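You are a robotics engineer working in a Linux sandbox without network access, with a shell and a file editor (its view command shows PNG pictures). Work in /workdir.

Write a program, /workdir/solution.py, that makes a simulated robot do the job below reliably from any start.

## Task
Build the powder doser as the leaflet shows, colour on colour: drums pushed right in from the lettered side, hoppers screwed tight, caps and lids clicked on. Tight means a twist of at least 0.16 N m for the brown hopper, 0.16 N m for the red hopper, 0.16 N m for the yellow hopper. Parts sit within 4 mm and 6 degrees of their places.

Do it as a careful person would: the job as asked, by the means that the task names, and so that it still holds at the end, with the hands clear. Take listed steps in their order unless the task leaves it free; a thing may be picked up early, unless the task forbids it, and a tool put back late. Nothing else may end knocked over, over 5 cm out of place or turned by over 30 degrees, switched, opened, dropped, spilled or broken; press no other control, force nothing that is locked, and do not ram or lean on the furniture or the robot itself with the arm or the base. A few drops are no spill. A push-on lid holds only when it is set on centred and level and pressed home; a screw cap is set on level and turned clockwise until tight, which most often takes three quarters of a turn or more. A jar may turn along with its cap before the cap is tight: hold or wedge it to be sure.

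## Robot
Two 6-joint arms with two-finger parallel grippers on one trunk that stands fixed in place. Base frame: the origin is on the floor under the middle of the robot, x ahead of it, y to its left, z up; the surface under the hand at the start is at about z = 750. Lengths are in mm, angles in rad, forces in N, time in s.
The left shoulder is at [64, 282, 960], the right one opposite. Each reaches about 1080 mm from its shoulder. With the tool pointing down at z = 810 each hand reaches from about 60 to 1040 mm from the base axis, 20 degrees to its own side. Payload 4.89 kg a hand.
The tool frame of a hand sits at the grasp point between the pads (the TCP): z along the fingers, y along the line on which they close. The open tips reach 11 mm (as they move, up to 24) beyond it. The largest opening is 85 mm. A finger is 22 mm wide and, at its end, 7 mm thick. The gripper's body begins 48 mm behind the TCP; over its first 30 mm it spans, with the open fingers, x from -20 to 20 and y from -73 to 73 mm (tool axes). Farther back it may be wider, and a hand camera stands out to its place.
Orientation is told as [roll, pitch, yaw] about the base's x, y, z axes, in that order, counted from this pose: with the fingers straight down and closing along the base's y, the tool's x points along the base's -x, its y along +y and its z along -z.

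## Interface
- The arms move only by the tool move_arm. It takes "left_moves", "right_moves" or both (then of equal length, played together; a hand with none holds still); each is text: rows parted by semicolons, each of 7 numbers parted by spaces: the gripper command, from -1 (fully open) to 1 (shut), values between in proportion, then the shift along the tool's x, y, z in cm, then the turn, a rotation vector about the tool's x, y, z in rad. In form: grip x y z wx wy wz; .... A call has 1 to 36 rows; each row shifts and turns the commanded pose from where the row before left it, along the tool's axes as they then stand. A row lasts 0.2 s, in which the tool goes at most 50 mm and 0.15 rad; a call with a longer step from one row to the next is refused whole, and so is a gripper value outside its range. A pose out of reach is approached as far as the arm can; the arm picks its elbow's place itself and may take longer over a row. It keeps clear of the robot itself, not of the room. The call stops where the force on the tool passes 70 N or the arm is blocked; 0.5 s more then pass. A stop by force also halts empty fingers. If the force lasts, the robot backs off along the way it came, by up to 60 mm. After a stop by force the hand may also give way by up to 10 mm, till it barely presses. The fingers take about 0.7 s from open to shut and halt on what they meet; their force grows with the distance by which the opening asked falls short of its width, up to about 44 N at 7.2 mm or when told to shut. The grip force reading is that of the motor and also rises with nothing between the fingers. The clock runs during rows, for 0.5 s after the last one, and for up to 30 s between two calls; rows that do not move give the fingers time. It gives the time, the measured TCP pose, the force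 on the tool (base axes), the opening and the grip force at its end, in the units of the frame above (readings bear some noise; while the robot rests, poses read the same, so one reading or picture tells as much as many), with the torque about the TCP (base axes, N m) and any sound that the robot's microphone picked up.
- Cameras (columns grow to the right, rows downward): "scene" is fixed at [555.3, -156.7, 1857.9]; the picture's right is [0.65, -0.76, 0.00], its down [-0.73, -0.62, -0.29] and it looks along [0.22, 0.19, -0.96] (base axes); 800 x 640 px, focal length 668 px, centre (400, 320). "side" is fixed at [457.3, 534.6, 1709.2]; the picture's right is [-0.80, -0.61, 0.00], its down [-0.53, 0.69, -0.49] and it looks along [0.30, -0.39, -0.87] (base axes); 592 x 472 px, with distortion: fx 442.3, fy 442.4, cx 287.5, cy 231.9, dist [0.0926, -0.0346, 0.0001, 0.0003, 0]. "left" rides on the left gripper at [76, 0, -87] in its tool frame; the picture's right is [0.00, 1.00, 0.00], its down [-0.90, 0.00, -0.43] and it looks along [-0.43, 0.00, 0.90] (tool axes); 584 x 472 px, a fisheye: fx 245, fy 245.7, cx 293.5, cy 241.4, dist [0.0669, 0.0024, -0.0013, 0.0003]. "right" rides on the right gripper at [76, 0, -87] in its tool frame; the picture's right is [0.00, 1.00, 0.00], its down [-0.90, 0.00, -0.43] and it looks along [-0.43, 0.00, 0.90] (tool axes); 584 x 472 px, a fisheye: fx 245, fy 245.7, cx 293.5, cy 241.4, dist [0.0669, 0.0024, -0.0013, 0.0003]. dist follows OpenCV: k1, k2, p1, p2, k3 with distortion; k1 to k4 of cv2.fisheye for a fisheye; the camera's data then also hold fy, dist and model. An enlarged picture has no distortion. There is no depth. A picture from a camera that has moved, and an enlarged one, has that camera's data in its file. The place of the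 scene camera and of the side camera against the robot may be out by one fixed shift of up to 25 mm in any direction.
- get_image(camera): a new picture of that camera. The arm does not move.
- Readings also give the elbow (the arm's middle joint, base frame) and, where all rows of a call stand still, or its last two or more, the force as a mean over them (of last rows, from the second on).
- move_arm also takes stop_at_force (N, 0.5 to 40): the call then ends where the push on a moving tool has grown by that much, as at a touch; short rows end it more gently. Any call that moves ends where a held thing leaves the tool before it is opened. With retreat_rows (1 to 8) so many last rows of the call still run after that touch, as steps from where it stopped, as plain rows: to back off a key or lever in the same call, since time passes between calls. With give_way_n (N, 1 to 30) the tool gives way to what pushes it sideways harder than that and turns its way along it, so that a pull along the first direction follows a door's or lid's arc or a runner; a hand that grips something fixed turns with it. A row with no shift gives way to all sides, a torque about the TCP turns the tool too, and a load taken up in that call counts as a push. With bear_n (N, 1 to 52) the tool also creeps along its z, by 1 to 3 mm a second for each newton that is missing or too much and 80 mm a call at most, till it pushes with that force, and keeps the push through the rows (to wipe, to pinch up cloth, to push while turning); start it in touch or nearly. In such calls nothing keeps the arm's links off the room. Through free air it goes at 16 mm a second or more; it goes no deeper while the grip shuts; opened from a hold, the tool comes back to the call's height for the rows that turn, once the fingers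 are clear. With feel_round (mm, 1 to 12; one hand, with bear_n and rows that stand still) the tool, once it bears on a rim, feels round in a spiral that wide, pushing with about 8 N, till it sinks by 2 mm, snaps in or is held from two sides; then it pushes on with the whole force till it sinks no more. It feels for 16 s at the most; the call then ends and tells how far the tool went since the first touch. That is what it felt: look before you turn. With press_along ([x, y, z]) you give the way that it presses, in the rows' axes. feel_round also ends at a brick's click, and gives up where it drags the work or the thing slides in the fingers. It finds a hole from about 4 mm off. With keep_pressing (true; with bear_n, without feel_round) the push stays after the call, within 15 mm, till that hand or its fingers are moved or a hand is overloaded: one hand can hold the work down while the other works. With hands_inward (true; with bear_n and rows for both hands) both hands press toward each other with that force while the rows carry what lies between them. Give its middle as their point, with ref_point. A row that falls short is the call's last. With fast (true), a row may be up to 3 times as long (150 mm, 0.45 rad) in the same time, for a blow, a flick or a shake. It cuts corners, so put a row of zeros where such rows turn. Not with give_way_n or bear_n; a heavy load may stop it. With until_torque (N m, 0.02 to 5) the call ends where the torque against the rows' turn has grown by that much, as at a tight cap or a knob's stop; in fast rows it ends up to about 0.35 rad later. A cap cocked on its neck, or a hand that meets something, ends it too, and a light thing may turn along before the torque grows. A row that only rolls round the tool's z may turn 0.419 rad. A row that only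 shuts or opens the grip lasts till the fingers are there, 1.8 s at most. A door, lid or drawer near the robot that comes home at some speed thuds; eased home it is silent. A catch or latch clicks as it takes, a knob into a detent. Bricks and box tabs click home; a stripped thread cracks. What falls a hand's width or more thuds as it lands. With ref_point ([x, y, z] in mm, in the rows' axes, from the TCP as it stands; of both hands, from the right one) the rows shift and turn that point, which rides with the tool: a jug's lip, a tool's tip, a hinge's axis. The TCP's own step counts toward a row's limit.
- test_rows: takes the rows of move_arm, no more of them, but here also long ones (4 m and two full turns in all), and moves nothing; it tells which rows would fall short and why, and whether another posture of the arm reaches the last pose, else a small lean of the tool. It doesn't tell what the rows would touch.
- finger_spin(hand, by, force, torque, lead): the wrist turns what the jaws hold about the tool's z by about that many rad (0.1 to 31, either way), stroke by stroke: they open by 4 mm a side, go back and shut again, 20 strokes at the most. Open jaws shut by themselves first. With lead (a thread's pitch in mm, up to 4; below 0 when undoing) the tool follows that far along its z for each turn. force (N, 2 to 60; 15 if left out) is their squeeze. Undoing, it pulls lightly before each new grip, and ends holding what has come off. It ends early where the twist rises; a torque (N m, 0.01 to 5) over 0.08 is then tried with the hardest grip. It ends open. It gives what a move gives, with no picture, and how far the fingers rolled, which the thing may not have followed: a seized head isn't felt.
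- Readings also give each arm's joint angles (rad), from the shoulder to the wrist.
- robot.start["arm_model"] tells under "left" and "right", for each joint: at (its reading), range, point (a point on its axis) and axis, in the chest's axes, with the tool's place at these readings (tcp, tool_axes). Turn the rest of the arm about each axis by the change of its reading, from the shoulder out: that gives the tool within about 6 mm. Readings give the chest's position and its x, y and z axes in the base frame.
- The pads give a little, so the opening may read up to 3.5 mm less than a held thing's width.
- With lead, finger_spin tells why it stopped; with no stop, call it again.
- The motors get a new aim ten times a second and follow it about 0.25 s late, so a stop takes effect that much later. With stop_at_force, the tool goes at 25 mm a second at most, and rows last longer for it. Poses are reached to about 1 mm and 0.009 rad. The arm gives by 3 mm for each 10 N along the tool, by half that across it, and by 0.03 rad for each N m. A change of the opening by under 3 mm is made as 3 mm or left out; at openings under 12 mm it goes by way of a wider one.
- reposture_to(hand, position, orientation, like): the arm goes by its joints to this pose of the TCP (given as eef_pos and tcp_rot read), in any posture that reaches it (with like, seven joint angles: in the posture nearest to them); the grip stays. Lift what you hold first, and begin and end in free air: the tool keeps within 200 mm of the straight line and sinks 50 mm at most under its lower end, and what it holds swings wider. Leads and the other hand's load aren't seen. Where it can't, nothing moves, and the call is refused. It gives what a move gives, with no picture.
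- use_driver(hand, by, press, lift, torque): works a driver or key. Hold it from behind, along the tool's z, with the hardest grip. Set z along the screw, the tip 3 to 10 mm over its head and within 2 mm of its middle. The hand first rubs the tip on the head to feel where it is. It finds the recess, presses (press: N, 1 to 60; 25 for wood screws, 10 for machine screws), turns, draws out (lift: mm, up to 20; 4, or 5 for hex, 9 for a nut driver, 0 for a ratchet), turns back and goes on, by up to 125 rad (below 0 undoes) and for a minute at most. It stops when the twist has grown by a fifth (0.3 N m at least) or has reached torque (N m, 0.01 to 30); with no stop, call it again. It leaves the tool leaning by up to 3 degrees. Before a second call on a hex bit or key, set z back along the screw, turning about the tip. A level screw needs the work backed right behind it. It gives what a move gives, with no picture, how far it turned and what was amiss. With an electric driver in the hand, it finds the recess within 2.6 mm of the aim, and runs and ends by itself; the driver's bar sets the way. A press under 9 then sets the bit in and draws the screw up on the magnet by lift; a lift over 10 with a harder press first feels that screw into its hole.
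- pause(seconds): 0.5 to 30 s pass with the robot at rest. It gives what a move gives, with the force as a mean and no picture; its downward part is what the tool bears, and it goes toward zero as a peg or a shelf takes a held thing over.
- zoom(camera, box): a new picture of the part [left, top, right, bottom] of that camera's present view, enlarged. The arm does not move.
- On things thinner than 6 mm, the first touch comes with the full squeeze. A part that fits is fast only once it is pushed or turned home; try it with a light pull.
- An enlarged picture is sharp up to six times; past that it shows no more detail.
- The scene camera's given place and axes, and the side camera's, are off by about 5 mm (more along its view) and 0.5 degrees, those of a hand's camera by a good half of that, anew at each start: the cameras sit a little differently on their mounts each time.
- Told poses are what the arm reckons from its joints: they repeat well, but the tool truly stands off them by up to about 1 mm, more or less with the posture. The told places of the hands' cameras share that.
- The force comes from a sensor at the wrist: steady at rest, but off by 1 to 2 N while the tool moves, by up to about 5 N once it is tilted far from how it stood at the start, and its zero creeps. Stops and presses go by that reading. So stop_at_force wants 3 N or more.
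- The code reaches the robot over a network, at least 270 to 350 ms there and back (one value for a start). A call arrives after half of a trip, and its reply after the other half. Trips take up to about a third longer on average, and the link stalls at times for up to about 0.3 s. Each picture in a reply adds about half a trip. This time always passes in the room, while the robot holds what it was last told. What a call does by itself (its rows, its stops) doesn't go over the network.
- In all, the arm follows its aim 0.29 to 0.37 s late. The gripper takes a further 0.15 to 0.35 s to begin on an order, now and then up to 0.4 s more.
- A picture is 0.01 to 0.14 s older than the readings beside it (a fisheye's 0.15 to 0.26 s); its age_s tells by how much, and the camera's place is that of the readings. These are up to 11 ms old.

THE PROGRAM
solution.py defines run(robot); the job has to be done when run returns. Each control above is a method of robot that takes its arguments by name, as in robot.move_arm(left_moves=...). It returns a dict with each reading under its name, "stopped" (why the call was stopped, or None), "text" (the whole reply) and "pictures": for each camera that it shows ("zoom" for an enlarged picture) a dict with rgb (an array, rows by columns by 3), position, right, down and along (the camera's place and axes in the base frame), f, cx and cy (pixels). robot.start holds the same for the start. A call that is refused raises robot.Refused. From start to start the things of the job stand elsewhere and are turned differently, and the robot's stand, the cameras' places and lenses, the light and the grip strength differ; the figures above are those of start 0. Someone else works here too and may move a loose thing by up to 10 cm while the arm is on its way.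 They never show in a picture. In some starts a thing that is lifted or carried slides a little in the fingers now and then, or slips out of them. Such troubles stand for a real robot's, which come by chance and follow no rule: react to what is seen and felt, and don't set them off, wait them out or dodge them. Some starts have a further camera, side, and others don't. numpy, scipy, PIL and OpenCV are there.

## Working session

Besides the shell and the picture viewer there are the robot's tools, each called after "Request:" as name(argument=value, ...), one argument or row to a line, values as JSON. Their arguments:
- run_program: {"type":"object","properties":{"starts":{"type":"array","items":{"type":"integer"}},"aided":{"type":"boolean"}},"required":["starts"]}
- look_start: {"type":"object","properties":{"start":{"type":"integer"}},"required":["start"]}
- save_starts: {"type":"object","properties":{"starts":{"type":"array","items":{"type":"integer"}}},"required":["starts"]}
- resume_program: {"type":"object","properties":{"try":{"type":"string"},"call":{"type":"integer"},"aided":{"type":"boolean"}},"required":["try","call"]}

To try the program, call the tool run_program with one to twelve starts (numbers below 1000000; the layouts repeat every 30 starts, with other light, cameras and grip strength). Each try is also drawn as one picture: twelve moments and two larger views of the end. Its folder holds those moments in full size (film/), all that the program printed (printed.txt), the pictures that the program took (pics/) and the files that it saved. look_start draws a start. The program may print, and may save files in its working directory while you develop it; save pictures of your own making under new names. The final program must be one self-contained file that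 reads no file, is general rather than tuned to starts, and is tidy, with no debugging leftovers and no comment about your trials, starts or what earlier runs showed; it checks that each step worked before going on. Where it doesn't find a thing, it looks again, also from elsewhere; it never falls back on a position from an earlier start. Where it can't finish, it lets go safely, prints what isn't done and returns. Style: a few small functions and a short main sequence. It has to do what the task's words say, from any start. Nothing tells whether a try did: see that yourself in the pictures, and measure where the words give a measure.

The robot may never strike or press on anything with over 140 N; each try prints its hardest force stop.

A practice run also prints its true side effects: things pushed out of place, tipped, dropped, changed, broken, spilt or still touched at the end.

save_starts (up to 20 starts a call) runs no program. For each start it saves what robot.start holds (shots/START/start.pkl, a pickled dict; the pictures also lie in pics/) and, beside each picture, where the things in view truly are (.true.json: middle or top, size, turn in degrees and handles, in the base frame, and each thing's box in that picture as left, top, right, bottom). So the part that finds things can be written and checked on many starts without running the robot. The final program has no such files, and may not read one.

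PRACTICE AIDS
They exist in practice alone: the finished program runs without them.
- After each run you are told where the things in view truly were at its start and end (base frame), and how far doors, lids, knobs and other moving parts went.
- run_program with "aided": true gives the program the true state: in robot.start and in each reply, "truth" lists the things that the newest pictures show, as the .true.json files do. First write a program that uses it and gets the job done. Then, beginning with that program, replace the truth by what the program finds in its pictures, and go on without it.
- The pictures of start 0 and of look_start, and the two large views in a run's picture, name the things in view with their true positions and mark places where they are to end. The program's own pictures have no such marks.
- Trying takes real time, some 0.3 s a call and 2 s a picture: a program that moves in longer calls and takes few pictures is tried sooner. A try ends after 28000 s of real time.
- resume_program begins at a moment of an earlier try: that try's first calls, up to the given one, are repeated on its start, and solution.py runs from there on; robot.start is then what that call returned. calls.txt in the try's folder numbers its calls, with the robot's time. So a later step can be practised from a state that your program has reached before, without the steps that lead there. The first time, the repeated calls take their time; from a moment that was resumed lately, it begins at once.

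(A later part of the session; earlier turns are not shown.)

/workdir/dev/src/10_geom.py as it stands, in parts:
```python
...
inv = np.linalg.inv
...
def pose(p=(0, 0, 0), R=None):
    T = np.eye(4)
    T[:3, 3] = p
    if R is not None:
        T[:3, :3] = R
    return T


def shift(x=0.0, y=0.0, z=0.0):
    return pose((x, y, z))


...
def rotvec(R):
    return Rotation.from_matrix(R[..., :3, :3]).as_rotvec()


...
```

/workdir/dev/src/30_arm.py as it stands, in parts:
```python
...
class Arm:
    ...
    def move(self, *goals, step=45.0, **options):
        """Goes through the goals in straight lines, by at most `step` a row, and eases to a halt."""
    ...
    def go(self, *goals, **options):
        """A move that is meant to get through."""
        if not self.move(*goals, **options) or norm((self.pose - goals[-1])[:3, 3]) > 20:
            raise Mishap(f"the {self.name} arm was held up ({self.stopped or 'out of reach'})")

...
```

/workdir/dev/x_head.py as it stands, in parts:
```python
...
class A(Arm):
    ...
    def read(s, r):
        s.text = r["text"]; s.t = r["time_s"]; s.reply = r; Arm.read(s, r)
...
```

```bash
cd /workdir; ls runs | tail -30; for s in 13; do grep -n "STEP" runs/027_start$s/log.txt | cut -c1-120; done; sed -n '/STEP advance drum/,$p' runs/027_start13/log.txt | cut -c1-200 | head -170
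```

```text
020_start14
021_start14
022_start0
022_start2
022_start9
023_start0
023_start1
023_start12
023_start13
023_start14
023_start19
023_start2
023_start4
023_start8
023_start9
024_start0
024_start12
024_start14
024_start9
025_start14
026_start14
027_start0
027_start12
027_start13
027_start14
027_start2
027_start9
028_start0
029_start0
030_start0
1:     0 c0 p0 STEP survey  wall 0 cpu 4
18:   154 c90 p42 STEP draw_near plinth 0 wall 351 cpu 82
19:   154 c90 p42 STEP <lambda>  wall 351 cpu 82
21:   192 c94 p44 STEP draw_near bridge 0 wall 379 cpu 83
22:   192 c94 p44 STEP advance cup 0.0 wall 379 cpu 83
37:   237 c117 p52 STEP advance cup 85.0 wall 432 cpu 85
52:   284 c140 p60 STEP advance cup -85.0 wall 486 cpu 87
67:   335 c165 p68 STEP advance upright 145.0 wall 541 cpu 89
82:   383 c190 p76 STEP advance upright -145.0 wall 597 cpu 91
99:   434 c217 p84 STEP advance bridge 0 wall 648 cpu 93
114:   491 c242 p92 STEP advance cap 145.0 wall 711 cpu 95
145:   601 c295 p107 STEP advance cap -145.0 wall 825 cpu 98
173:   696 c344 p121 STEP advance red housing 0.0 wall 939 cpu 101
189:   776 c376 p132 STEP advance brown housing 85.0 wall 1004 cpu 107
206:   851 c408 p144 STEP advance yellow housing -85.0 wall 1077 cpu 114
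239:   999 c461 p162 STEP advance drum 0.0 wall 1279 cpu 123
358:  1492 c702 p230 STEP advance drum 85.0 wall 2008 cpu 147
482:  1999 c942 p302 STEP advance drum -85.0 wall 2670 cpu 168
547:  2352 c1098 p344 STEP advance red hopper 0.0 wall 3226 cpu 185
576:  2647 c1227 p396 STEP advance brown hopper 85.0 wall 3722 cpu 205
613:  2901 c1315 p424 STEP advance yellow hopper -85.0 wall 4153 cpu 222
640:  3082 c1373 p442 STEP advance red lid 0.0 wall 4507 cpu 234
663:  3156 c1410 p453 STEP advance brown lid 85.0 wall 4607 cpu 236
686:  3223 c1445 p464 STEP advance yellow lid -85.0 wall 4696 cpu 238
709:  3296 c1483 p475 STEP advance drum 0.0 wall 4793 cpu 241
723:  3373 c1510 p482 STEP advance drum 85.0 wall 4901 cpu 243
736:  3431 c1535 p488 STEP advance drum -85.0 wall 5014 cpu 244
740:  3446 c1540 p490 STEP withdraw  wall 5026 cpu 244
   999 c461 p162 STEP advance drum 0.0 wall 1279 cpu 123
  1008 c465 p164   examine drum r0.70 n2 [ 620.8 -190.6  770.1] [   6.4   18.3 -161.5] moved 2.5 true-err [ 0.5 -0.7 -0.2]
  1008 c465 p164   cost plan 1.5
  1013 c467 p165   refit drum True r0.69/0.70 moved [ 0.2 -0.   0.1] 0.0 true-err [ 0.7 -0.8 -0.1]
  1020 c470 p165   clasp right drum gap 25.6/26.4 lean 0.12 [ 627.4 -185.6  793.5] F [-0.4  0.9  1.2]
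  1022 c472 p166   in hand drum r0.50 slid [-0.4 -0.4 -0. ] [ 0.   0.6 -0. ] true-err [ 0.6 -0.1  0.2]
  1022 c472 p166   cost join 1.2
  1033 c475 p167   refit bridge False r0.30/0.60 moved [-0.6 -0.4  0.1] 0.1 true-err [ 0.1 -0.9 -0.8]
  1033 c475 p167 MISHAP the bridge is not where it was
  1036 c478 p168   in hand drum r0.52 slid [ 1.2  1.5 -0.1] [-0.   0.2  0.1] true-err [ 1.1 -1.4 -0.6]
  1036 c478 p168   set down drum None
  1036 c478 p168   cost set_down 0.1
  1052 c483 p168   feel set_down True short [ 0.6 -0.4 11.8] F [-0.2  0.6  0.7] lean 0.16 
  1069 c490 p170   examine drum r0.69 n2 [501.1  40.8 762.4] [  -0.1    4.3 -104.7] moved 1.9 true-err [ 0.5 -0.2 -0.3]
  1069 c490 p170   cost plan 0.9
  1076 c492 p171   refit drum True r0.65/0.69 moved [-0.1 -0.1  0. ] 0.0 true-err [ 0.3 -0.3 -0.3]
  1082 c495 p171   clasp left drum gap 25.6/26.4 lean 0.07 [502.6  49.1 779.7] F [0.3 0.3 1.4]
  1084 c497 p172   in hand drum r0.52 slid [-0.   0.8  0.6] [ 0. -0. -0.] true-err [ 0.6 -0.5 -0.4]
  1084 c497 p172   cost join 0.8
  1094 c500 p173   refit bridge True r0.58/0.00 moved [-0.2 -0.   0.2] 0.1 true-err [ 0.5 -0.5 -0.7]
  1102 c503 p173   clasp right bridge gap 56.0/56.0 lean 0.40 [752.2 -97.4 857. ] F [-1.2 -1.8 -0.3]
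  1103 c505 p174   in hand drum r0.62 slid [-0.1 -1.  -0.7] [-0.   0.1  0.1] true-err [1.1 0.2 0.6]
  1103 c505 p174   refit red housing False r0.11/0.47 moved [0.8 0.1 0. ] 0.3 true-err [ 1.2 -0.3 -0.6]
  1103 c505 p174 MISHAP the red housing is not where it was
  1108 c508 p175   in hand drum r0.65 slid [-0.2  0.   0. ] [0.  0.1 0. ] true-err [1.2 0.2 0.5]
  1108 c508 p175   set down drum None
  1108 c508 p175   cost set_down 0.0
  1121 c513 p175   feel set_down True short [-0.4  0.1 12.3] F [-0.1 -0.7  1.5] lean 0.09 
  1131 c519 p177   examine plinth r0.44 n2 [757.   55.9 748.8] [ 0.4 -0.4 -1.4] moved 1.1 true-err [ 1.9 -0.1 -1.2]
  1140 c523 p179   refit plinth True r0.60/0.44 moved [-0.7 -0.3  0.7] 0.6 true-err [ 1.3 -0.3 -0.6]
  1140 c523 p179   examine bridge r0.43 n2 [757.   56.  835.2] [-0.1  0.5 -1.5] moved 0.9 true-err [ 1.1  0.  -0.8]
  1140 c523 p179   seat bridge out/aside/angle [-0.24  0.91  0.58] fast True
  1148 c527 p181   refit bridge True r0.46/0.43 moved [-0.4 -0.2  0.2] 0.5 true-err [ 0.6 -0.1 -0.6]
  1148 c527 p181   examine red housing r0.48 n2 [756.2  55.7 851.1] [-0.1  0.1 -1.5] moved 0.7 true-err [ 0.3 -0.3  0.1]
  1148 c527 p181   seat red housing out/aside/angle [-0.31  0.39  0.15] fast True
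  1158 c531 p183   examine drum r0.66 n2 [485.5 108.8 762.9] [  0.1   4.7 -14.9] moved 1.0 true-err [0.5 0.2 0.1]
  1158 c531 p183   cost plan 0.8
  1163 c533 p184   refit drum True r0.68/0.66 moved [-0.  -0.1  0. ] 0.0 true-err [0.4 0.  0.1]
  1170 c536 p184   clasp left drum gap 25.6/26.4 lean 0.09 [477.6 111.4 779.8] F [-0.5  0.   1.9]
  1172 c538 p185   in hand drum r0.58 slid [-0.3 -0.2 -0.1] [ 0.  -0.7  0.1] true-err [ 0.6 -0.2  0.2]
  1172 c538 p185   cost join 0.8
  1175 c539 p185      move_arm {} stopped in row 5 (left hand): the held thing left the tool; the commanded pose is now the measured one 
  1175 c539 p185 MISHAP the drum slipped out of the fingers
  1184 c545 p187   examine drum r0.15 n2 [631.1  72.2 897.7] [-176.1   -1.2   11.8] moved 307.9 true-err [-36.8   8.4 128.9]
  1204 c553 p191   sight drum white 0.63@[678  65 770] 0.29@[693  63 774] 0.20@[662  69 770] 0.18@[685  30 752]
  1216 c557 p193   examine drum r0.69 n2 [668.4  67.6 766.8] [  2.4 -16.7 -11.2] moved 1.3 true-err [ 0.1 -0.3  0.8]
  1216 c557 p193   cost plan 1.1
  1223 c559 p194   refit drum True r0.70/0.69 moved [-0.4  0.1  0. ] 0.1 true-err [-0.3 -0.2  0.8]
  1231 c563 p194   clasp left drum gap 25.6/26.4 lean 0.29 [654.1  70.5 780.1] F [-0.9  0.7  1.2]
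  1233 c565 p195   in hand drum r0.63 slid [-0.2 -0.1  0.3] [-0.  -0.5  0.1] true-err [1.  0.1 0.6]
  1233 c565 p195   cost join 0.8
  1240 c568 p196   refit bridge True r0.61/0.43 moved [ 0.1 -0.2  0.1] 0.0 true-err [ 0.7 -0.3 -0.5]
  1247 c572 p196   unsettled reach_for [ 0.9 -0.2  1.2] [-0.1 -0.  -0.1]
  1249 c573 p196   clasp right bridge gap 56.0/56.0 lean 0.40 [752.5 -97.4 856.2] F [-1.  -1.4 -0.5]
  1251 c575 p197   in hand drum r0.61 slid [ 0.3 -0.1 -0.4] [ 0.  -0.1  0.1] true-err [ 0.8 -0.4  0.2]
  1251 c575 p197   refit red housing False r0.28/0.48 moved [-2.   0.3 -0. ] 0.2 true-err [-1.7 -0.2  0.2]
  1251 c575 p197 MISHAP the red housing is not where it was
  1256 c578 p198   in hand drum r0.62 slid [-0.1 -0.  -0. ] [-0.   0.   0.1] true-err [ 0.9 -0.4  0.2]
  1256 c578 p198   set down drum None
  1256 c578 p198   cost set_down 0.0
  1269 c583 p198   feel set_down True short [ 0.3  0.6 12.7] F [ 0.8 -0.2  1.7] lean 0.11 
  1279 c589 p200   examine plinth r0.41 n2 [757.   55.1 748.9] [-0.3 -0.6 -1.9] moved 1.1 true-err [ 1.9 -0.8 -1.1]
  1288 c593 p202   refit plinth True r0.63/0.41 moved [-0.8  0.8  0.3] 0.6 true-err [ 1.2 -0.1 -0.8]
  1288 c593 p202   examine bridge r0.47 n2 [756.5  55.8 835.8] [-0.1  1.  -1.5] moved 1.7 true-err [ 0.6 -0.2 -0.2]
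  1288 c593 p202   seat bridge out/aside/angle [0.61 0.59 1.05] fast True
  1296 c597 p204   refit bridge True r0.53/0.47 moved [ 0.2  0.1 -0. ] 1.0 true-err [ 0.7 -0.1 -0.2]
  1301 c599 p205   refit bridge True r0.55/0.47 moved [-0.  0.  0.] 0.0 true-err [ 0.7 -0.1 -0.2]
  1308 c601 p206   refit bridge True r0.60/0.47 moved [0.  0.  0.1] 0.0 true-err [ 0.7 -0.1 -0.1]
  1308 c601 p206   examine red housing r0.48 n4 [756.6  55.9 851.1] [ 0.1  0.  -1.7] moved 0.6 true-err [ 0.6 -0.1  0.1]
  1308 c601 p206   seat red housing out/aside/angle [-0.73  0.15  0.21] fast True
  1316 c605 p208   examine drum r0.68 n2 [486.3 109.  762.7] [ -0.5   4.8 -15.5] moved 1.3 true-err [ 0.2  0.2 -0.1]
  1316 c605 p208   cost plan 0.8
  1321 c607 p209   refit drum True r0.68/0.68 moved [ 0.1 -0.1  0. ] 0.0 true-err [ 0.3  0.1 -0.1]
  1328 c610 p209   clasp left drum gap 25.6/26.4 lean 0.08 [478.5 112.  780.3] F [0.5 0.4 1.4]
  1330 c612 p210   in hand drum r0.57 slid [-0.5 -0.4  0.3] [ 0.  -0.4  0.1] true-err [ 1.4 -0.5  0.3]
  1330 c612 p210   cost join 0.8
  1337 c615 p211   refit bridge True r0.61/0.47 moved [ 0.1 -0.8  0. ] 0.1 true-err [ 0.8 -0.8 -0.1]
  1347 c620 p211   clasp right bridge gap 56.0/56.0 lean 0.40 [752.6 -98.3 857.5] F [-2.3 -0.4 -0.1]
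  1349 c622 p212   in hand drum r0.64 slid [ 0.6 -0.  -0.5] [-0.   0.   0.1] true-err [ 0.8 -0.7 -0.1]
  1349 c622 p212   refit red housing False r0.20/0.48 moved [-2.  0. -0.] 0.1 true-err [-1.3  0.2  0.2]
  1349 c622 p212 MISHAP the red housing is not where it was
  1353 c625 p213   in hand drum r0.63 slid [-0.1  0.   0. ] [-0.  0.  0.] true-err [ 0.9 -0.7 -0.1]
  1353 c625 p213   set down drum None
  1353 c625 p213   cost set_down 0.0
  1367 c630 p213   feel set_down True short [-0.3 -0.5 12.7] F [-0.1 -0.4  1.7] lean 0.10 
  1376 c636 p215   examine plinth r0.47 n2 [756.3  55.9 749.4] [ 0.  -0.2 -1.6] moved 0.3 true-err [ 1.3 -0.1 -0.6]
  1385 c640 p217   refit plinth True r0.61/0.47 moved [-0.1 -0.3  0.3] 0.1 true-err [ 1.1 -0.4 -0.3]
  1385 c640 p217   examine bridge r0.41 n2 [756.9  55.8 835.2] [-0.   0.5 -1.5] moved 1.6 true-err [ 1.  -0.2 -0.8]
  1385 c640 p217   seat bridge out/aside/angle [-0.52  1.02  0.62] fast True
  1393 c644 p219   refit bridge True r0.44/0.41 moved [-0.1 -0.2  0.2] 0.5 true-err [ 0.8 -0.4 -0.6]
  1393 c644 p219   examine red housing r0.46 n2 [756.4  55.4 851.2] [-0.2  0.1 -1.4] moved 0.8 true-err [ 0.4 -0.5  0.2]
  1393 c644 p219   seat red housing out/aside/angle [-0.18  0.42  0.29] fast True
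  1403 c648 p221   examine drum r0.68 n2 [485.8 108.6 762.9] [ -0.1   4.6 -15. ] moved 1.1 true-err [ 0.7 -0.1  0.1]
  1403 c648 p221   cost plan 0.8
  1408 c650 p222   refit drum True r0.69/0.68 moved [-0.1  0.   0. ] 0.0 true-err [ 0.6 -0.1  0.1]
  1417 c654 p222   clasp left drum gap 25.6/26.4 lean 0.08 [477.6 111.5 779.8] F [ 0.1 -0.2  0.7]
  1419 c656 p223   in hand drum r0.58 slid [-0.2 -0.2  0. ] [ 0.  -0.5  0.1] true-err [ 1.1  0.1 -0.5]
  1419 c656 p223   cost join 0.8
  1426 c659 p224   refit bridge True r0.62/0.41 moved [-0.1 -0.6  0.1] 0.1 true-err [ 0.7 -1.  -0.5]
  1434 c662 p224   clasp right bridge gap 56.0/56.0 lean 0.40 [752.2 -97.6 857.8] F [-1.  -1.5 -0.2]
  1435 c664 p225   in hand drum r0.62 slid [ 0.3 -0.2 -0.1] [0.  0.  0.1] true-err [ 0.6  0.1 -0.2]
  1435 c664 p225   refit red housing True r0.39/0.46 moved [1.5 0.  0. ] 0.8 true-err [ 1.8 -1.2  0.4]
  1438 c666 p226   in hand drum r0.66 slid [ 0.3  0.2 -0.5] [ 0. -0.  0.] true-err [ 0.4 -0.6  1.2]
  1438 c666 p226   refit red housing True r0.38/0.46 moved [ 0.3 -0.7  0. ] 0.1 true-err [ 2.  -1.8  0.4]
  1443 c669 p226   feel join True short [-24.    1.3   0.2] F [-0.2  0.1  1. ] lean 0.01 [35.03  0.49  0.08]
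  1449 c673 p226   feel join True short [-23.6   0.7   0.4] F [-0.7  0.7  1.6] lean 0.00 [34.52  1.45  0.44]
  1454 c677 p226   feel join True short [-24.7   1.4   0.1] F [-1.4  1.7  2.3] lean 0.01 [35.82  0.93  0.26]
  1457 c680 p227   in hand drum r0.64 slid [-0.3 -0.3  0.2] [ 0.  -0.1  0. ] true-err [ 0.6 -0.7  0.8]
  1457 c680 p227   refit red housing True r0.33/0.46 moved [-0.1  0.  -0. ] 0.6 true-err [ 0.9 -1.8  0.4]
  1459 c682 p228   in hand drum r0.65 slid [-0.2  0.4 -0.1] [0. 0. 0.] true-err [ 0.1 -0.3  0.9]
  1459 c682 p228   refit red housing True r0.36/0.46 moved [-0.  -0.1 -0. ] 0.6 true-err [ 0.9 -1.9  0.4]
  1464 c685 p228   feel join True short [-23.3   1.3   0.4] F [-0.1  1.3  1.5] lean 0.01 [34.27  0.97  0.3 ]
  1470 c689 p228   feel join True short [-22.5   0.7   0.1] F [-1.2  1.2  0.7] lean 0.02 [33.66  1.51  0.59]
  1476 c693 p228   feel join True short [-24.5   1.2   0.6] F [-1.1  1.1  1.7] lean 0.01 [35.47  1.08  0.32]
  1478 c696 p229   in hand drum r0.64 slid [ 0.1 -0.2  0.3] [0. 0. 0.] true-err [ 0.5 -0.5  0.5]
  1478 c696 p229   refit red housing True r0.37/0.46 moved [-0.1  0.  -0. ] 0.2 true-err [ 0.8 -1.9  0.4]
  1481 c698 p230   in hand drum r0.66 slid [ 0.2 -0.  -0.3] [ 0.  -0.1  0. ] true-err [ 0.9 -0.6  0.6]
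  1481 c698 p230   refit red housing True r0.39/0.46 moved [-0.   0.1  0. ] 0.2 true-err [ 0.8 -1.9  0.4]
  1488 c700 p230   feel join False short [-1.1 -0.1 -0.3] F [-0.9  0.8  0.1] lean 0.01 [11.96  2.56  0.41]
  1492 c702 p230 STEP advance drum 85.0 wall 2008 cpu 147
  1507 c709 p232   examine drum r0.68 n2 [632.2 375.7 776.1] [ 0.4 -0.6 -1. ] moved 0.8 true-err [ 0.5 -0.4  0.2]
  1507 c709 p232   cost plan 1.2
  1513 c711 p233   refit drum True r0.70/0.68 moved [-0.   0.1 -0. ] 0.1 true-err [ 0.5 -0.4  0.2]
  1521 c715 p233   clasp left drum gap 26.0/26.4 lean 0.27 [621.3 370.5 795.7] F [0.3 0.2 1.7]
  1523 c717 p234   in hand drum r0.65 slid [-0.5 -0.2 -0.2] [ 0.  -0.3 -0. ] true-err [ 0.5 -0.4  0.5]
  1523 c717 p234   cost join 0.9
  1531 c720 p235   refit bridge True r0.63/0.41 moved [0.6 0.1 0.1] 0.1 true-err [ 1.3 -0.9 -0.3]
  1538 c723 p235   clasp right bridge gap 56.0/56.0 lean 0.41 [752.3 -97.4 857.4] F [-1.2 -1.4 -0.1]
  1540 c725 p236   in hand drum r0.66 slid [ 0.2  0.1 -0.2] [0. 0. 0.] true-err [ 0.5 -0.2  0.9]
  1540 c725 p236   refit brown housing False r0.24/0.50 moved [0.3 0.5 0. ] 0.2 true-err [ 1.1 -0.5  0.1]
  1540 c725 p236 MISHAP the brown housing is not where it was
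  1544 c728 p237   in hand drum r0.67 slid [-0.2 -0.   0.1] [ 0.  0. -0.] true-err [ 0.7 -0.2  0.7]
  1544 c728 p237   set down drum None
  1544 c728 p237   cost set_down 0.0
  1558 c733 p237   feel set_down True short [ 0.1 -0.  12.4] F [-0.3  0.4  1.6] lean 0.13 
  1570 c739 p239   examine plinth r0.48 n2 [755.6  55.5 749.7] [-0.2  0.  -1.7] moved 0.5 true-err [ 0.6 -0.5 -0.3]
  1579 c743 p241   refit plinth True r0.58/0.48 moved [0.3 0.3 0.4] 0.2 true-err [ 1.  -0.2  0.1]
  1579 c743 p241   examine bridge r0.44 n2 [757.   55.7 835.8] [ 0.1  0.8 -1.6] moved 1.3 true-err [ 1.1 -0.3 -0.2]
  1579 c743 p241   seat bridge out/aside/angle [-0.39  1.26  0.86] fast True
  1587 c747 p243   refit bridge True r0.47/0.44 moved [-0.1 -0.4  0.1] 0.8 true-err [ 1.  -0.6 -0.1]
  1587 c747 p243   examine brown housing r0.46 n2 [759.2 140.  851.3] [-0.2  0.1 -1.7] moved 1.2 true-err [ 0.3 -0.9  0.3]
  1587 c747 p243   seat brown housing out/aside/angle [-0.64  0.33  0.29] fast True
  1596 c751 p245   examine drum r0.69 n2 [486.2 108.1 762.8] [-22.9   4.5 -14.9] moved 4.8 true-err [ 0.1 -0.6 -0.1]
  1596 c751 p245   cost plan 1.2
  1602 c753 p246   refit drum True r0.68/0.69 moved [ 0. -0. -0.] 0.1 true-err [ 0.1 -0.6 -0.1]
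  1610 c757 p246   clasp left drum gap 26.0/26.4 lean 0.16 [478.9 112.  784.3] F [-1.   0.2  2. ]
  1612 c759 p247   in hand drum r0.54 slid [-0.3  0.2  0.5] [ 0.  -0.7 -0.1] true-err [1.3 0.2 0.6]
  1612 c759 p247   cost join 0.9
  1619 c762 p248   refit bridge True r0.60/0.44 moved [ 0.2 -0.9 -0. ] 0.0 true-err [ 1.1 -1.5 -0.1]
  1627 c765 p248   clasp right bridge gap 56.0/56.0 lean 0.40 [752.6 -97.8 857.2] F [-1.9 -1.7  0.4]
  1628 c767 p249   in hand drum r0.64 slid [ 0.6 -0.2 -0.9] [-0.  -0.  -0.1] true-err [ 1.  -0.5  0.9]
  1628 c767 p249   refit brown housing False r0.25/0.46 moved [-2.5 -0.  -0. ] 0.3 true-err [-2.1 -1.9  0.2]
  1628 c767 p249 MISHAP the brown housing is not where it was
  1633 c770 p250   in hand drum r0.64 slid [-0.  -0.1  0.1] [-0.  -0.  -0.1] true-err [ 1.  -0.5  0.8]
  1633 c770 p250   set down drum None
  1633 c770 p250   cost set_down 0.0
  1646 c775 p250   feel set_down True short [ 0.6 -0.6 12.7] F [-0.3 -0.2  1.7] lean 0.14 
  1659 c781 p252   examine plinth r0.44 n2 [757.1  55.8 748.5] [ 0.3 -0.5 -1.6] moved 2.0 true-err [ 2.  -0.3 -1.5]
  1668 c785 p254   refit plinth True r0.59/0.44 moved [-1.  -0.1  0.7] 0.5 true-err [ 1.1 -0.3 -0.8]
  1668 c785 p254   examine bridge r0.41 n2 [757.2  55.7 835.1] [ 0.   0.5 -1.6] moved 1.2 true-err [ 1.3 -0.4 -0.9]
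  1668 c785 p254   seat bridge out/aside/angle [-0.12  1.26  0.62] fast True
  1676 c789 p256   refit bridge True r0.51/0.41 moved [-0.2  0.   0.2] 0.5 true-err [ 1.1 -0.3 -0.7]
  1676 c789 p256   examine brown housing r0.48 n2 [759.2 140.3 851.2] [-0.  -0.  -1.7] moved 0.5 true-err [ 0.2 -0.7  0.2]
  1676 c789 p256   seat brown housing out/aside/angle [-0.16  0.4   0.14] fast True
  1685 c793 p258   examine drum r0.69 n2 [486.6 108.  763.3] [-22.7   4.7 -14.6] moved 4.6 true-err [ 0.6 -0.6  0.5]
  1685 c793 p258   cost plan 1.2
  1690 c795 p259   refit drum True r0.69/0.69 moved [-0.2  0.  -0. ] 0.2 true-err [ 0.4 -0.6  0.4]
  1698 c798 p259   clasp left drum gap 26.0/26.4 lean 0.16 [478.6 113.2 784.4] F [-0.6  1.   2.2]
  1699 c800 p260   in hand drum r0.57 slid [-1.   0.   0.6] [ 0.  -0.6 -0. ] true-err [ 1.4 -0.2  0.4]
  1699 c800 p260   cost join 0.9
```

```bash
cd /workdir; cat dev/x_head.py; sed -n 112,131p runs/013_start14/calls.txt | cut -c1-260; tail -30 runs/013_start14/printed.txt | cut -c1-220
```

```text
np.set_printoptions(suppress=True, linewidth=200, precision=2)
class A(Arm):
    def __init__(s, robot, name, opening=0):
        s.robot, s.name, s.side = robot, name, 1 if name == "left" else -1
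        s.load = None; s.opening = opening; s.snaps = 0
        s.read(robot.pause(seconds=0.5))
    def read(s, r):
        s.text = r["text"]; s.t = r["time_s"]; s.reply = r; Arm.read(s, r)
    def odd(s): return " | ".join(l for l in s.text.split("\n") if l.strip() and not l.startswith(("left", "right", "time_s", "chest", "truth", "stops so")))[:300]
112 246.0 s move_arm
113 248.6 s move_arm
114 250.4 s move_arm
115 250.7 s zoom
116 251.2 s get_image
117 251.6 s get_image
118 253.3 s move_arm
119 254.6 s move_arm
120 256.2 s move_arm
121 257.8 s move_arm
122 259.4 s move_arm
123 260.7 s move_arm
124 262.0 s move_arm
125 263.1 s move_arm
126 264.3 s move_arm
127 264.6 s zoom
128 265.1 s get_image
## brown valve
   found [557.0, 160.0, 779.0] 74.0
l {'stop_at_force': 6} [557.6 159.7 798.1] [0.002, 0.0, 1.293] F [ 0.3 -0.2  0.5] M [0.   0.05 0.02] gap 60.5 0.0 
l lifted [ 557.   160.6 1000.2] [0.002, 0.0, 1.293] F [ 0.4  0.2 -0.5] M [-0.04  0.04 -0.02] gap 44.2 34.4 
l {'stop_at_force': 10} [696.6 135.5 900. ] [-0.004, -0.005, -1.567] F [0.  0.5 0.9] M [0.03 0.03 0.01] gap 44.2 34.9 stopped in row 7 (left hand): the force on the tool changed by as much as was asked; the c
   TRUE doser plinth [695.0, 50.0, 758.0] -90.0 0
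   TRUE brown valve housing [695.0, 135.0, 866.0] -90.0 0
l {'stop_at_force': 6} [593.  356.  793.3] [-0.002, -0.006, 0.031] F [0.2 0.1 0.5] M [-0.05  0.04  0.  ] gap 45.1 0.1 
l  [593.  355.9 949.8] [-0.002, -0.006, 0.031] F [0.4 0.2 0. ] M [-0.05  0.03 -0.01] gap 25.6 34.5 
r {'stop_at_force': 6} [695.9 -44.5 857.9] [0.0, 0.002, -1.58] F [-0.1  0.   0.3] M [ 0.01 -0.01  0.  ] gap 72.3 0.1 
r hold [695.9 -44.5 858.2] [0.002, 0.002, -1.576] F [-0.3 -0.5 -0.1] M [ 0.06 -0.02 -0.02] gap 56.0 34.5 
{'name': 'dosing drum', 'centre': [641.0, 134.0, 869.0], 'size': [26.0, 53.0, 26.0], 'yaw': -89.0, 'tilt': 0, 'foot_top_z': [856.0, 882.0]} [618.5 134.5 886.4]
{'name': 'brown valve housing', 'centre': [696.0, 135.0, 866.0], 'size': [44.0, 44.0, 58.0], 'yaw': -90.0, 'tilt': 0, 'foot_top_z': [837.0, 895.0]}
l 0 [624.  134.4 886.4] [0.006, -0.002, -0.002] F [ 0.3  0.1 -0.3] M [-0.03  0.04  0.01] gap 25.6 35.0 
l 4 [628.6 134.5 886.3] [0.006, -0.002, -0.002] F [-0.1  0.4  0.8] M [-0.06  0.02  0.01] gap 25.6 34.7 
l 10 [634.2 134.1 886.1] [0.006, -0.002, -0.002] F [-0.2  0.1  0.5] M [-0.04 -0.04  0.01] gap 25.6 34.8 
l 16 [641.  134.5 886.8] [0.004, -0.002, -0.002] F [0.4 0.1 0. ] M [-0.04  0.04 -0.01] gap 25.6 35.0 
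l 22 [645.8 134.4 886.5] [0.006, -0.002, -0.002] F [0.2 0.7 0.1] M [-0.04 -0.01  0.03] gap 25.6 34.9 
l 26 [650.6 134.4 886.5] [0.006, -0.002, -0.002] F [0.1 0.2 0.3] M [-0.01 -0.01 -0.02] gap 25.6 34.9 
l 30 [654.1 134.1 886.3] [0.004, 0.0, -0.002] F [ 0.5  0.4 -0.3] M [-0.07  0.11 -0.02] gap 25.6 34.1 
l 32 [656.1 134.4 886.6] [0.0, 0.002, -0.002] F [-1.9  0.1  0.2] M [-0.03  0.14 -0.04] gap 25.6 34.8 
l 34 [656.8 134.3 886.6] [0.0, 0.007, -0.004] F [-6.8  0.1  1.1] M [-0.02  0.25 -0.07] gap 25.6 35.2 
   TRUE doser plinth [695.0, 50.0, 758.0] -90.0 0
   TRUE doser bridge [697.0, 49.0, 844.0] -90.0 0
   TRUE brown valve housing [698.0, 134.0, 867.0] -90.0 0
   TRUE dosing drum [680.0, 134.0, 870.0] -89.0 3
   TRUE dosing drum [574.0, -186.0, 771.0] 61.0 12
   TRUE dosing drum [605.0, -295.0, 776.0] -90.0 0
```

```bash
cd /workdir; grep -h -A1 "feel join" runs/027_start{0,2,9,12,13,14}/log.txt | grep "feel join" | awk '{ if ($0 ~ /lean/) print }' | grep -E "\[ ?(3[0-9]|1[0-9]|2[0-9])\.[0-9]+ +[0-9.]+ +[0-9.]+ ?\]$" | cut -c1-140 | tail -70
```

```text
   630 c295 p104   feel join True short [ 0.2 -0.1 14.7] F [0.1 0.6 0.2] lean 0.28 [11.73  0.29  0.17]
  1376 c623 p209   feel join False short [-1.  -0.1 -0.2] F [-0.8  1.   1. ] lean 0.57 [11.9   0.35  0.45]
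   666 c319 p131   feel join True short [ 0.   0.  13.8] F [-0.4  0.5  0. ] lean 0.29 [10.79  0.11  0.24]
  1090 c505 p191   feel join True short [-0.1  0.3 15.5] F [ 0.5  0.  -1. ] lean 0.01 [12.46  0.26  0.38]
  1298 c581 p217   feel join True short [-0.5 -0.  16.7] F [1.4 0.  0.2] lean 0.53 [13.75  0.57  0.21]
   860 c404 p141   feel join True short [ 0.3 -0.1 16.2] F [ 0.1 -0.4  0.7] lean 0.27 [13.22  0.36  0.24]
  1727 c777 p260   feel join True short [-22.1   0.3  -0.1] F [-0.3 -0.4  0.7] lean 0.01 [33.07  0.28  0.07]
  1734 c781 p260   feel join True short [-22.3   0.    0.3] F [-1.  -1.4  1. ] lean 0.01 [33.28  1.48  0.05]
  1740 c785 p260   feel join True short [-21.7   0.2   0.1] F [-0.8 -0.1  1.1] lean 0.01 [32.67  1.48  0.08]
   241 c117 p50   feel join True short [-0.  -0.1 15.9] F [-1.   0.8 -0.1] lean 0.03 [12.91  1.53  0.06]
   261 c122 p50   feel join True short [-0.3  0.3 13.4] F [-1.   0.5 -0.5] lean 0.03 [10.41  1.8   0.3 ]
   519 c247 p91   feel join True short [-0.2  0.6 13.9] F [ 0.1 -0.1 -0.4] lean 0.28 [10.92  0.57  0.37]
   421 c210 p82   feel join True short [-0.4 -0.1 13.1] F [-0.5 -0.2 -0.4] lean 0.02 [10.12  0.39  0.17]
   956 c450 p158   feel join True short [ 0.2 -0.9 15.2] F [-0.6 -0.5  0.1] lean 0.01 [12.15  0.9   0.26]
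  1443 c669 p226   feel join True short [-24.    1.3   0.2] F [-0.2  0.1  1. ] lean 0.01 [35.03  0.49  0.08]
  1449 c673 p226   feel join True short [-23.6   0.7   0.4] F [-0.7  0.7  1.6] lean 0.00 [34.52  1.45  0.44]
  1454 c677 p226   feel join True short [-24.7   1.4   0.1] F [-1.4  1.7  2.3] lean 0.01 [35.82  0.93  0.26]
  1464 c685 p228   feel join True short [-23.3   1.3   0.4] F [-0.1  1.3  1.5] lean 0.01 [34.27  0.97  0.3 ]
  1470 c689 p228   feel join True short [-22.5   0.7   0.1] F [-1.2  1.2  0.7] lean 0.02 [33.66  1.51  0.59]
  1476 c693 p228   feel join True short [-24.5   1.2   0.6] F [-1.1  1.1  1.7] lean 0.01 [35.47  1.08  0.32]
  1488 c700 p230   feel join False short [-1.1 -0.1 -0.3] F [-0.9  0.8  0.1] lean 0.01 [11.96  2.56  0.41]
  1996 c940 p302   feel join False short [-1.6  0.6  0.9] F [-2.5 -0.6  1.8] lean 0.57 [12.59  1.04  0.16]
  2251 c1050 p336   feel join True short [-21.4   1.1   0. ] F [-0.6  0.4  0. ] lean 0.09 [32.56  0.62  0.32]
  2258 c1054 p336   feel join True short [-9.5 -0.2 -0.4] F [-0.6 -0.2 -0.1] lean 0.08 [20.43  1.14  0.18]
  2265 c1058 p336   feel join True short [-21.7   1.2   0.5] F [-0.5  1.1 -0.1] lean 0.09 [32.83  0.91  0.31]
  2277 c1065 p338   feel join False short [ 0.2 -0.  -0.6] F [-1.1 -0.1 -0.3] lean 0.09 [10.86  0.68  0.3 ]
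  1022 c472 p172   feel join True short [ 0.   0.4 16.9] F [ 1.1 -1.3 -0.9] lean 0.79 [13.98  0.46  0.38]
```

```bash
cd /workdir; cat > dev/x_drum.py <<'EOF'
def run(robot):
    L, R = A(robot, "left"), A(robot, "right")
    P0 = L.pose.copy(); H = 661.3
    def at(out, dy=0, dz=0): return shift(H - out - P0[0, 3], dy, dz) @ P0
    def rep(tag, F0):
        r = robot.pause(seconds=0.5); L.read(r); R.read(r)
        d = (L.pose - P0)[:3, 3]
        print("   ", tag, "out %.1f" % (H - L.pose[0, 3]), "dy,dz", d[1:].round(1), "F", (L.force - F0).round(1), "rot", np.degrees(rotvec(L.pose @ inv(P0))).round(1), "RF", R.force)
    def truth():
        t = robot.zoom(camera="scene", box=[200, 100, 600, 500]).get("truth", [])
        print("   ", [(x["name"][:13], x["centre"], x["tilt"]) for x in t if "brown valve" in x["name"] or "bridge" in x["name"]])
    truth()
    for dy, dz in ((1.5, 0), (-1.5, 0), (0, 1.5), (0, -1.5), (2.2, 0), (-1.5, -1.5)):
        print("offset", dy, dz)
        for how in ("plain", "give", "bear"):
            L.go(at(42, dy, dz), step=8); L.read(robot.pause(seconds=0.5)); F0 = L.force
            d0 = (L.pose - P0)[1:3, 3].round(1); t0 = L.t
            if how == "plain": L.move(at(12, dy, dz), step=1.3, stop_at_force=4)
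            if how == "give": L.move(at(12, dy, dz), step=1.3, stop_at_force=8, give_way_n=1)
            if how == "bear": L.move(at(12, dy, dz), step=1.3, stop_at_force=9)
            s = L.stopped[:60]; t1 = L.t
            rep("%s from %s %.0fs %s" % (how, d0, t1 - t0, "STOP" if s else "thru"), F0)
            L.go(shift(x=H - 42 - L.pose[0, 3]) @ L.pose, step=5)
        truth()
EOF
cat dev/src/10_geom.py dev/src/30_arm.py dev/x_head.py dev/x_drum.py > solution.py
```

```text
(no output)
```

Request:
resume_program(
  try="013_start14",
  call=118,
  aided=true,
)

```text
start 14: the program ran to its end; ended at 460 s after 99 calls; force stops 1, the hardest at 70 N; side effects: doser bridge is still touched; doser drum brown is still touched; picture: runs/031_start14/film.png
truly, at the start (base frame, mm): doser plinth middle [695.0, 50.0, 758.0], turned -90.0 degrees; doser bridge middle [819.0, 44.0, 758.0], turned -87.0 degrees; beech upright middle [818.0, 268.0, 813.0], turned -88.0 degrees; beech upright middle [805.0, -165.0, 813.0], turned -90.0 degrees; portion cup middle [618.0, 272.0, 778.0], turned -88.0 degrees; brown valve housing middle [557.0, 160.0, 779.0], turned 74.0 degrees; dosing drum middle [616.0, 357.0, 776.0], turned -88.0 degrees; portion cup middle [525.0, 267.0, 768.0], turned -13.0 degrees; red valve housing middle [587.0, -52.0, 779.0], turned 40.0 degrees; dosing drum middle [574.0, -186.0, 771.0], turned 61.0 degrees; portion cup middle [869.0, -239.0, 768.0], turned -56.0 degrees; yellow valve housing middle [879.0, -320.0, 779.0], turned 29.0 degrees; dosing drum middle [605.0, -295.0, 776.0], turned -90.0 degrees; black locking cap middle [833.0, 360.0, 768.0], turned 143.0 degrees; black locking cap middle [782.0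, -263.0, 768.0], turned -58.0 degrees; brown hopper middle [871.0, 460.0, 782.0], turned -20.0 degrees
truly, at the end (base frame, mm): doser plinth middle [695.0, 50.0, 758.0], turned -90.0 degrees; doser bridge middle [699.0, 49.0, 845.0], turned -90.0 degrees; beech upright middle [698.0, 194.0, 810.0], turned -90.0 degrees; beech upright middle [697.0, -96.0, 810.0], turned -90.0 degrees; portion cup middle [696.0, 49.0, 774.0], turned -89.0 degrees; brown valve housing middle [701.0, 134.0, 867.0], turned -90.0 degrees; dosing drum middle [639.0, 132.0, 871.0], turned -91.0 degrees; portion cup middle [695.0, 134.0, 774.0], turned -13.0 degrees; red valve housing middle [587.0, -52.0, 779.0], turned 40.0 degrees; dosing drum middle [574.0, -186.0, 771.0], turned 61.0 degrees; portion cup middle [695.0, -35.0, 774.0], turned -56.0 degrees; yellow valve housing middle [879.0, -320.0, 779.0], turned 29.0 degrees; dosing drum middle [605.0, -295.0, 776.0], turned -90.0 degrees; black locking cap middle [700.0, 194.0, 862.0], turned 148.0 degrees; black locking cap middle [699.0, -96.0, 862.0], turned -59.0 degrees; brown hopper middle [871.0, 460.0, 782.0], turned -20.0 degrees
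ut 13.1 dy,dz [ 2.2 -0.3] F [-0.3  0.  -0.3] rot [-0.1  0.1 -0. ] RF [-0.6 -0.6  0.3]
    [('doser bridge', [696.0, 51.0, 844.0], 0), ('brown valve h', [696.0, 135.0, 866.0], 0)]
offset -1.5 0
    plain from [-2.   0.1] 3s STOP out 30.4 dy,dz [-1.3  0.4] F [-0.4  0.2  0.2] rot [ 0.   0.1 -0. ] RF [ 0.1 -0.6  0. ]
    give from [-1.   0.1] 5s STOP out 20.3 dy,dz [-1.1  0.7] F [-0.8 -0.2 -0.4] rot [ 0.   0.6 -0. ] RF [0.  0.  0.3]
    bear from [-1.4  0.6] 5s STOP out 20.7 dy,dz [-1.9  0.4] F [-0.6  1.7 -0.5] rot [ 0.4 -0.1  0.2] RF [-1.  -1.7  0.3]
    [('doser bridge', [697.0, 50.0, 844.0], 1), ('brown valve h', [698.0, 135.0, 866.0], 1)]
offset 0 1.5
    plain from [-0.1  1.4] 4s STOP out 23.6 dy,dz [0.4 1.7] F [-0.4  0.3 -0.5] rot [-0.2  0.1 -0. ] RF [-1.1  0.   0. ]
    give from [0.2 1.7] 5s STOP out 20.0 dy,dz [0.5 1.2] F [-1.4  0.2 -0.1] rot [ 0.3  0.3 -0.1] RF [-0.2  0.3  0.3]
    bear from [0.1 1.5] 5s STOP out 19.6 dy,dz [0.1 0.9] F [-1.4  0.7 -0.7] rot [0.1 0.2 0.3] RF [-0.3  0.1  0.5]
    [('doser bridge', [698.0, 49.0, 845.0], 2), ('brown valve h', [700.0, 134.0, 867.0], 2)]
offset 0 -1.5
    plain from [ 0.1 -1.7] 5s STOP out 17.4 dy,dz [ 1.1 -1.6] F [ 0.2  0.4 -0.6] rot [ 0.2  0.7 -0.1] RF [-0.9  0.6  0.3]
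    give from [ 0.2 -1.8] 6s thru out 13.7 dy,dz [ 0.7 -1.9] F [-2.9  0.5  0.9] rot [ 0.  -0.7  0.4] RF [0.6 0.  0.2]
    bear from [ 0.  -1.3] 6s thru out 11.0 dy,dz [ 0.3 -1.3] F [-0.8  0.9 -0.6] rot [-0.1  0.2 -0. ] RF [-0.7 -0.3  0.3]
    [('doser bridge', [699.0, 50.0, 845.0], 2), ('brown valve h', [699.0, 134.0, 867.0], 2)]
offset 2.2 0
    plain from [ 2.2 -0.4] 6s thru out 12.6 dy,dz [2.5 0.2] F [-2.  -0.3 -1. ] rot [ 0.1 -0.2  0.3] RF [0.1 0.3 0.5]
    give from [2.1 0.1] 6s thru out 13.4 dy,dz [1.7 0.3] F [-6.8  0.3  0.8] rot [ 0.2  0.1 -0.1] RF [2.3 0.4 0.5]
    bear from [2.4 0.5] 6s STOP out 14.4 dy,dz [1.6 0.3] F [-1.4  0.  -0.2] rot [ 0.1 -0.1 -0.2] RF [-0.3 -0.1  0.1]
    [('doser bridge', [699.0, 50.0, 845.0], 2), ('brown valve h', [701.0, 135.0, 867.0], 2)]
offset -1.5 -1.5
    plain from [-1.8 -1. ] 4s STOP out 25.1 dy,dz [-1.2 -0.6] F [-1.3  0.6  0.1] rot [ 0.1 -0.1 -0.1] RF [-0.7 -0.1  0.3]
    give from [-1.3 -2. ] 6s thru out 11.1 dy,dz [-0.8 -1. ] F [-0.6  0.7  0.2] rot [ 0.2 -0.1 -0.1] RF [-0.8  0.1 -0.3]
    bear from [-0.7 -1.4] 6s thru out 11.0 dy,dz [-1.2 -0.6] F [-3.5  2.4  2.5] rot [ 0.2 -0.1  0. ] RF [ 0.3 -1.   0. ]
    [('doser bridge', [699.0, 49.0, 845.0], 2), ('brown valve h', [701.0, 134.0, 867.0], 2)]
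```

```bash
cd /workdir; cat runs/031_start14/printed.txt | head -12 | cut -c1-200
```

```text
    [('doser bridge', [696.0, 50.0, 844.0], 0), ('brown valve h', [696.0, 135.0, 866.0], 0)]
offset 1.5 0
    plain from [ 1.7 -0.1] 6s thru out 11.7 dy,dz [1.8 0.1] F [-0.7 -0.2  0.3] rot [ 0. -0. -0.] RF [-0.4 -0.3  0.2]
    give from [1.3 0.1] 6s thru out 12.3 dy,dz [2.4 0.2] F [-0.5 -0.1 -0.3] rot [-0.3 -0.3 -0.1] RF [-0.3 -0.3  0.6]
    bear from [ 1.6 -0.2] 6s thru out 13.1 dy,dz [ 2.2 -0.3] F [-0.3  0.  -0.3] rot [-0.1  0.1 -0. ] RF [-0.6 -0.6  0.3]
    [('doser bridge', [696.0, 51.0, 844.0], 0), ('brown valve h', [696.0, 135.0, 866.0], 0)]
offset -1.5 0
    plain from [-2.   0.1] 3s STOP out 30.4 dy,dz [-1.3  0.4] F [-0.4  0.2  0.2] rot [ 0.   0.1 -0. ] RF [ 0.1 -0.6  0. ]
    give from [-1.   0.1] 5s STOP out 20.3 dy,dz [-1.1  0.7] F [-0.8 -0.2 -0.4] rot [ 0.   0.6 -0. ] RF [0.  0.  0.3]
    bear from [-1.4  0.6] 5s STOP out 20.7 dy,dz [-1.9  0.4] F [-0.6  1.7 -0.5] rot [ 0.4 -0.1  0.2] RF [-1.  -1.7  0.3]
    [('doser bridge', [697.0, 50.0, 844.0], 1), ('brown valve h', [698.0, 135.0, 866.0], 1)]
offset 0 1.5
```

```bash
cd /workdir; for s in 0 2 9 12 14; do echo == $s; grep -B9 -A7 -m1 -E "feel join .*short \[ ?-2[0-9]\." runs/027_start$s/log.txt | cut -c1-170; done; echo; sed -n 528,546p runs/027_start13/log.txt | cut -c1-170
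```

```text
== 0
== 2
== 9
  1700 c762 p256   clasp left drum gap 25.5/26.4 lean 0.11 [509.1  30.8 781.5] F [-0.2 -0.2  1.4]
  1702 c764 p257   in hand drum r0.55 slid [-0.4 -1.   0.6] [-0.  -0.5 -0. ] true-err [ 0.2 -1.5  0.9]
  1702 c764 p257   cost join 0.8
  1710 c767 p258   refit bridge True r0.59/0.41 moved [-0.4  0.6 -0.3] 0.1 true-err [-0.4 -0.5  0.8]
  1718 c770 p258   clasp right bridge gap 55.9/56.0 lean 0.40 [ 743.3 -104.   857.9] F [-0.8  0.6  2.3]
  1720 c772 p259   in hand drum r0.67 slid [ 0.5  0.4 -0.4] [-0.  -0.2 -0.1] true-err [ 0.1 -0.7  1.9]
  1720 c772 p259   refit brown housing True r0.37/0.48 moved [1.1 0.  0. ] 0.2 true-err [ 1.4 -0.7  1.4]
  1722 c774 p260   in hand drum r0.67 slid [ 0.4 -0.3 -0.1] [-0.  -0.  -0.1] true-err [-0.2 -1.2  1.2]
  1722 c774 p260   refit brown housing True r0.40/0.48 moved [0.1 0.5 0. ] 0.1 true-err [ 1.5 -0.2  1.4]
  1727 c777 p260   feel join True short [-22.1   0.3  -0.1] F [-0.3 -0.4  0.7] lean 0.01 [33.07  0.28  0.07]
  1734 c781 p260   feel join True short [-22.3   0.    0.3] F [-1.  -1.4  1. ] lean 0.01 [33.28  1.48  0.05]
  1740 c785 p260   feel join True short [-21.7   0.2   0.1] F [-0.8 -0.1  1.1] lean 0.01 [32.67  1.48  0.08]
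  1743 c788 p261   in hand drum r0.65 slid [-0.4  0.   0.1] [-0.   0.1 -0.1] true-err [-0.  -1.5  1.8]
  1743 c788 p261   refit brown housing False r0.00/0.48 moved [-0.1 -0.  -0. ] 0.2 true-err [-1.6 -0.2  1.4]
  1743 c788 p261 MISHAP the brown housing is not where it was
  1747 c791 p262   in hand drum r0.66 slid [-0.2 -0.2  0.1] [-0. -0. -0.] true-err [ 0.1 -1.7  1.7]
  1747 c791 p262   set down drum None
== 12
== 14

  2245 c1047 p336   refit yellow housing True r0.57/0.50 moved [0.1 0.1 0.2] 0.1 true-err [ 0.4 -1.2 -0. ]
  2251 c1050 p336   feel join True short [-21.4   1.1   0. ] F [-0.6  0.4  0. ] lean 0.09 [32.56  0.62  0.32]
  2258 c1054 p336   feel join True short [-9.5 -0.2 -0.4] F [-0.6 -0.2 -0.1] lean 0.08 [20.43  1.14  0.18]
  2265 c1058 p336   feel join True short [-21.7   1.2   0.5] F [-0.5  1.1 -0.1] lean 0.09 [32.83  0.91  0.31]
  2268 c1061 p337   in hand drum r0.47 slid [-0.5  0.5  1.5] [ 0.  -0.3  0. ] true-err [ 0.2 -2.1 -1.9]
  2268 c1061 p337   refit yellow housing True r0.55/0.50 moved [-0.4 -0.1  0.1] 1.2 true-err [ 1.  -1.3  0.1]
  2270 c1063 p338   in hand drum r0.47 slid [ 0.3 -0.3 -1.4] [-0.   0.5 -0. ] true-err [ 0.1 -0.7 -0.4]
  2270 c1063 p338   refit yellow housing True r0.56/0.50 moved [ 0.1  0.2 -0. ] 0.2 true-err [ 1.1 -1.1  0. ]
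  2277 c1065 p338   feel join False short [ 0.2 -0.  -0.6] F [-1.1 -0.1 -0.3] lean 0.09 [10.86  0.68  0.3 ]
  2298 c1074 p340   refit yellow housing True r0.41/0.50 moved [-0.   0.5 -0.4] 0.2 true-err [ 1.  -0.5 -0.3]
  2298 c1074 p340   examine drum r0.52 n2 [721.6 -29.7 866.4] [-140.1   -3.1   -0.7] moved 6.1 true-err [ 0.9 -0.9 -1. ]
  2298 c1074 p340   seat drum out/aside/angle [11.46  0.75  3.19] fast False
  2308 c1077 p341   refit bridge True r0.41/0.43 moved [-0.2  0.5  0.2] 0.3 true-err [-0.5 -1.  -0.7]
  2316 c1081 p341   clasp left bridge gap 56.0/56.0 lean 0.40 [761.6 208.1 858.5] F [-2.4  1.   1.8]
  2317 c1083 p342   refit yellow housing True r0.62/0.50 moved [ 0.7 -0.7  0. ] 0.2 true-err [ 1.  -0.7 -0.1]
  2337 c1091 p342   did pinch right drum True [-0.1   0.75  0.06]
  2352 c1098 p344   refit yellow housing True r0.48/0.50 moved [ 0.   0.2 -0.2] 0.2 true-err [ 1.1 -0.5 -0.3]
  2352 c1098 p344   examine drum r0.56 n2 [733.  -29.2 867.5] [-140.1    0.3   -1. ] moved 5.9 true-err [ 0.4 -0.4 -0.6]
  2352 c1098 p344   seat drum out/aside/angle [0.08 0.28 0.54] fast True
```

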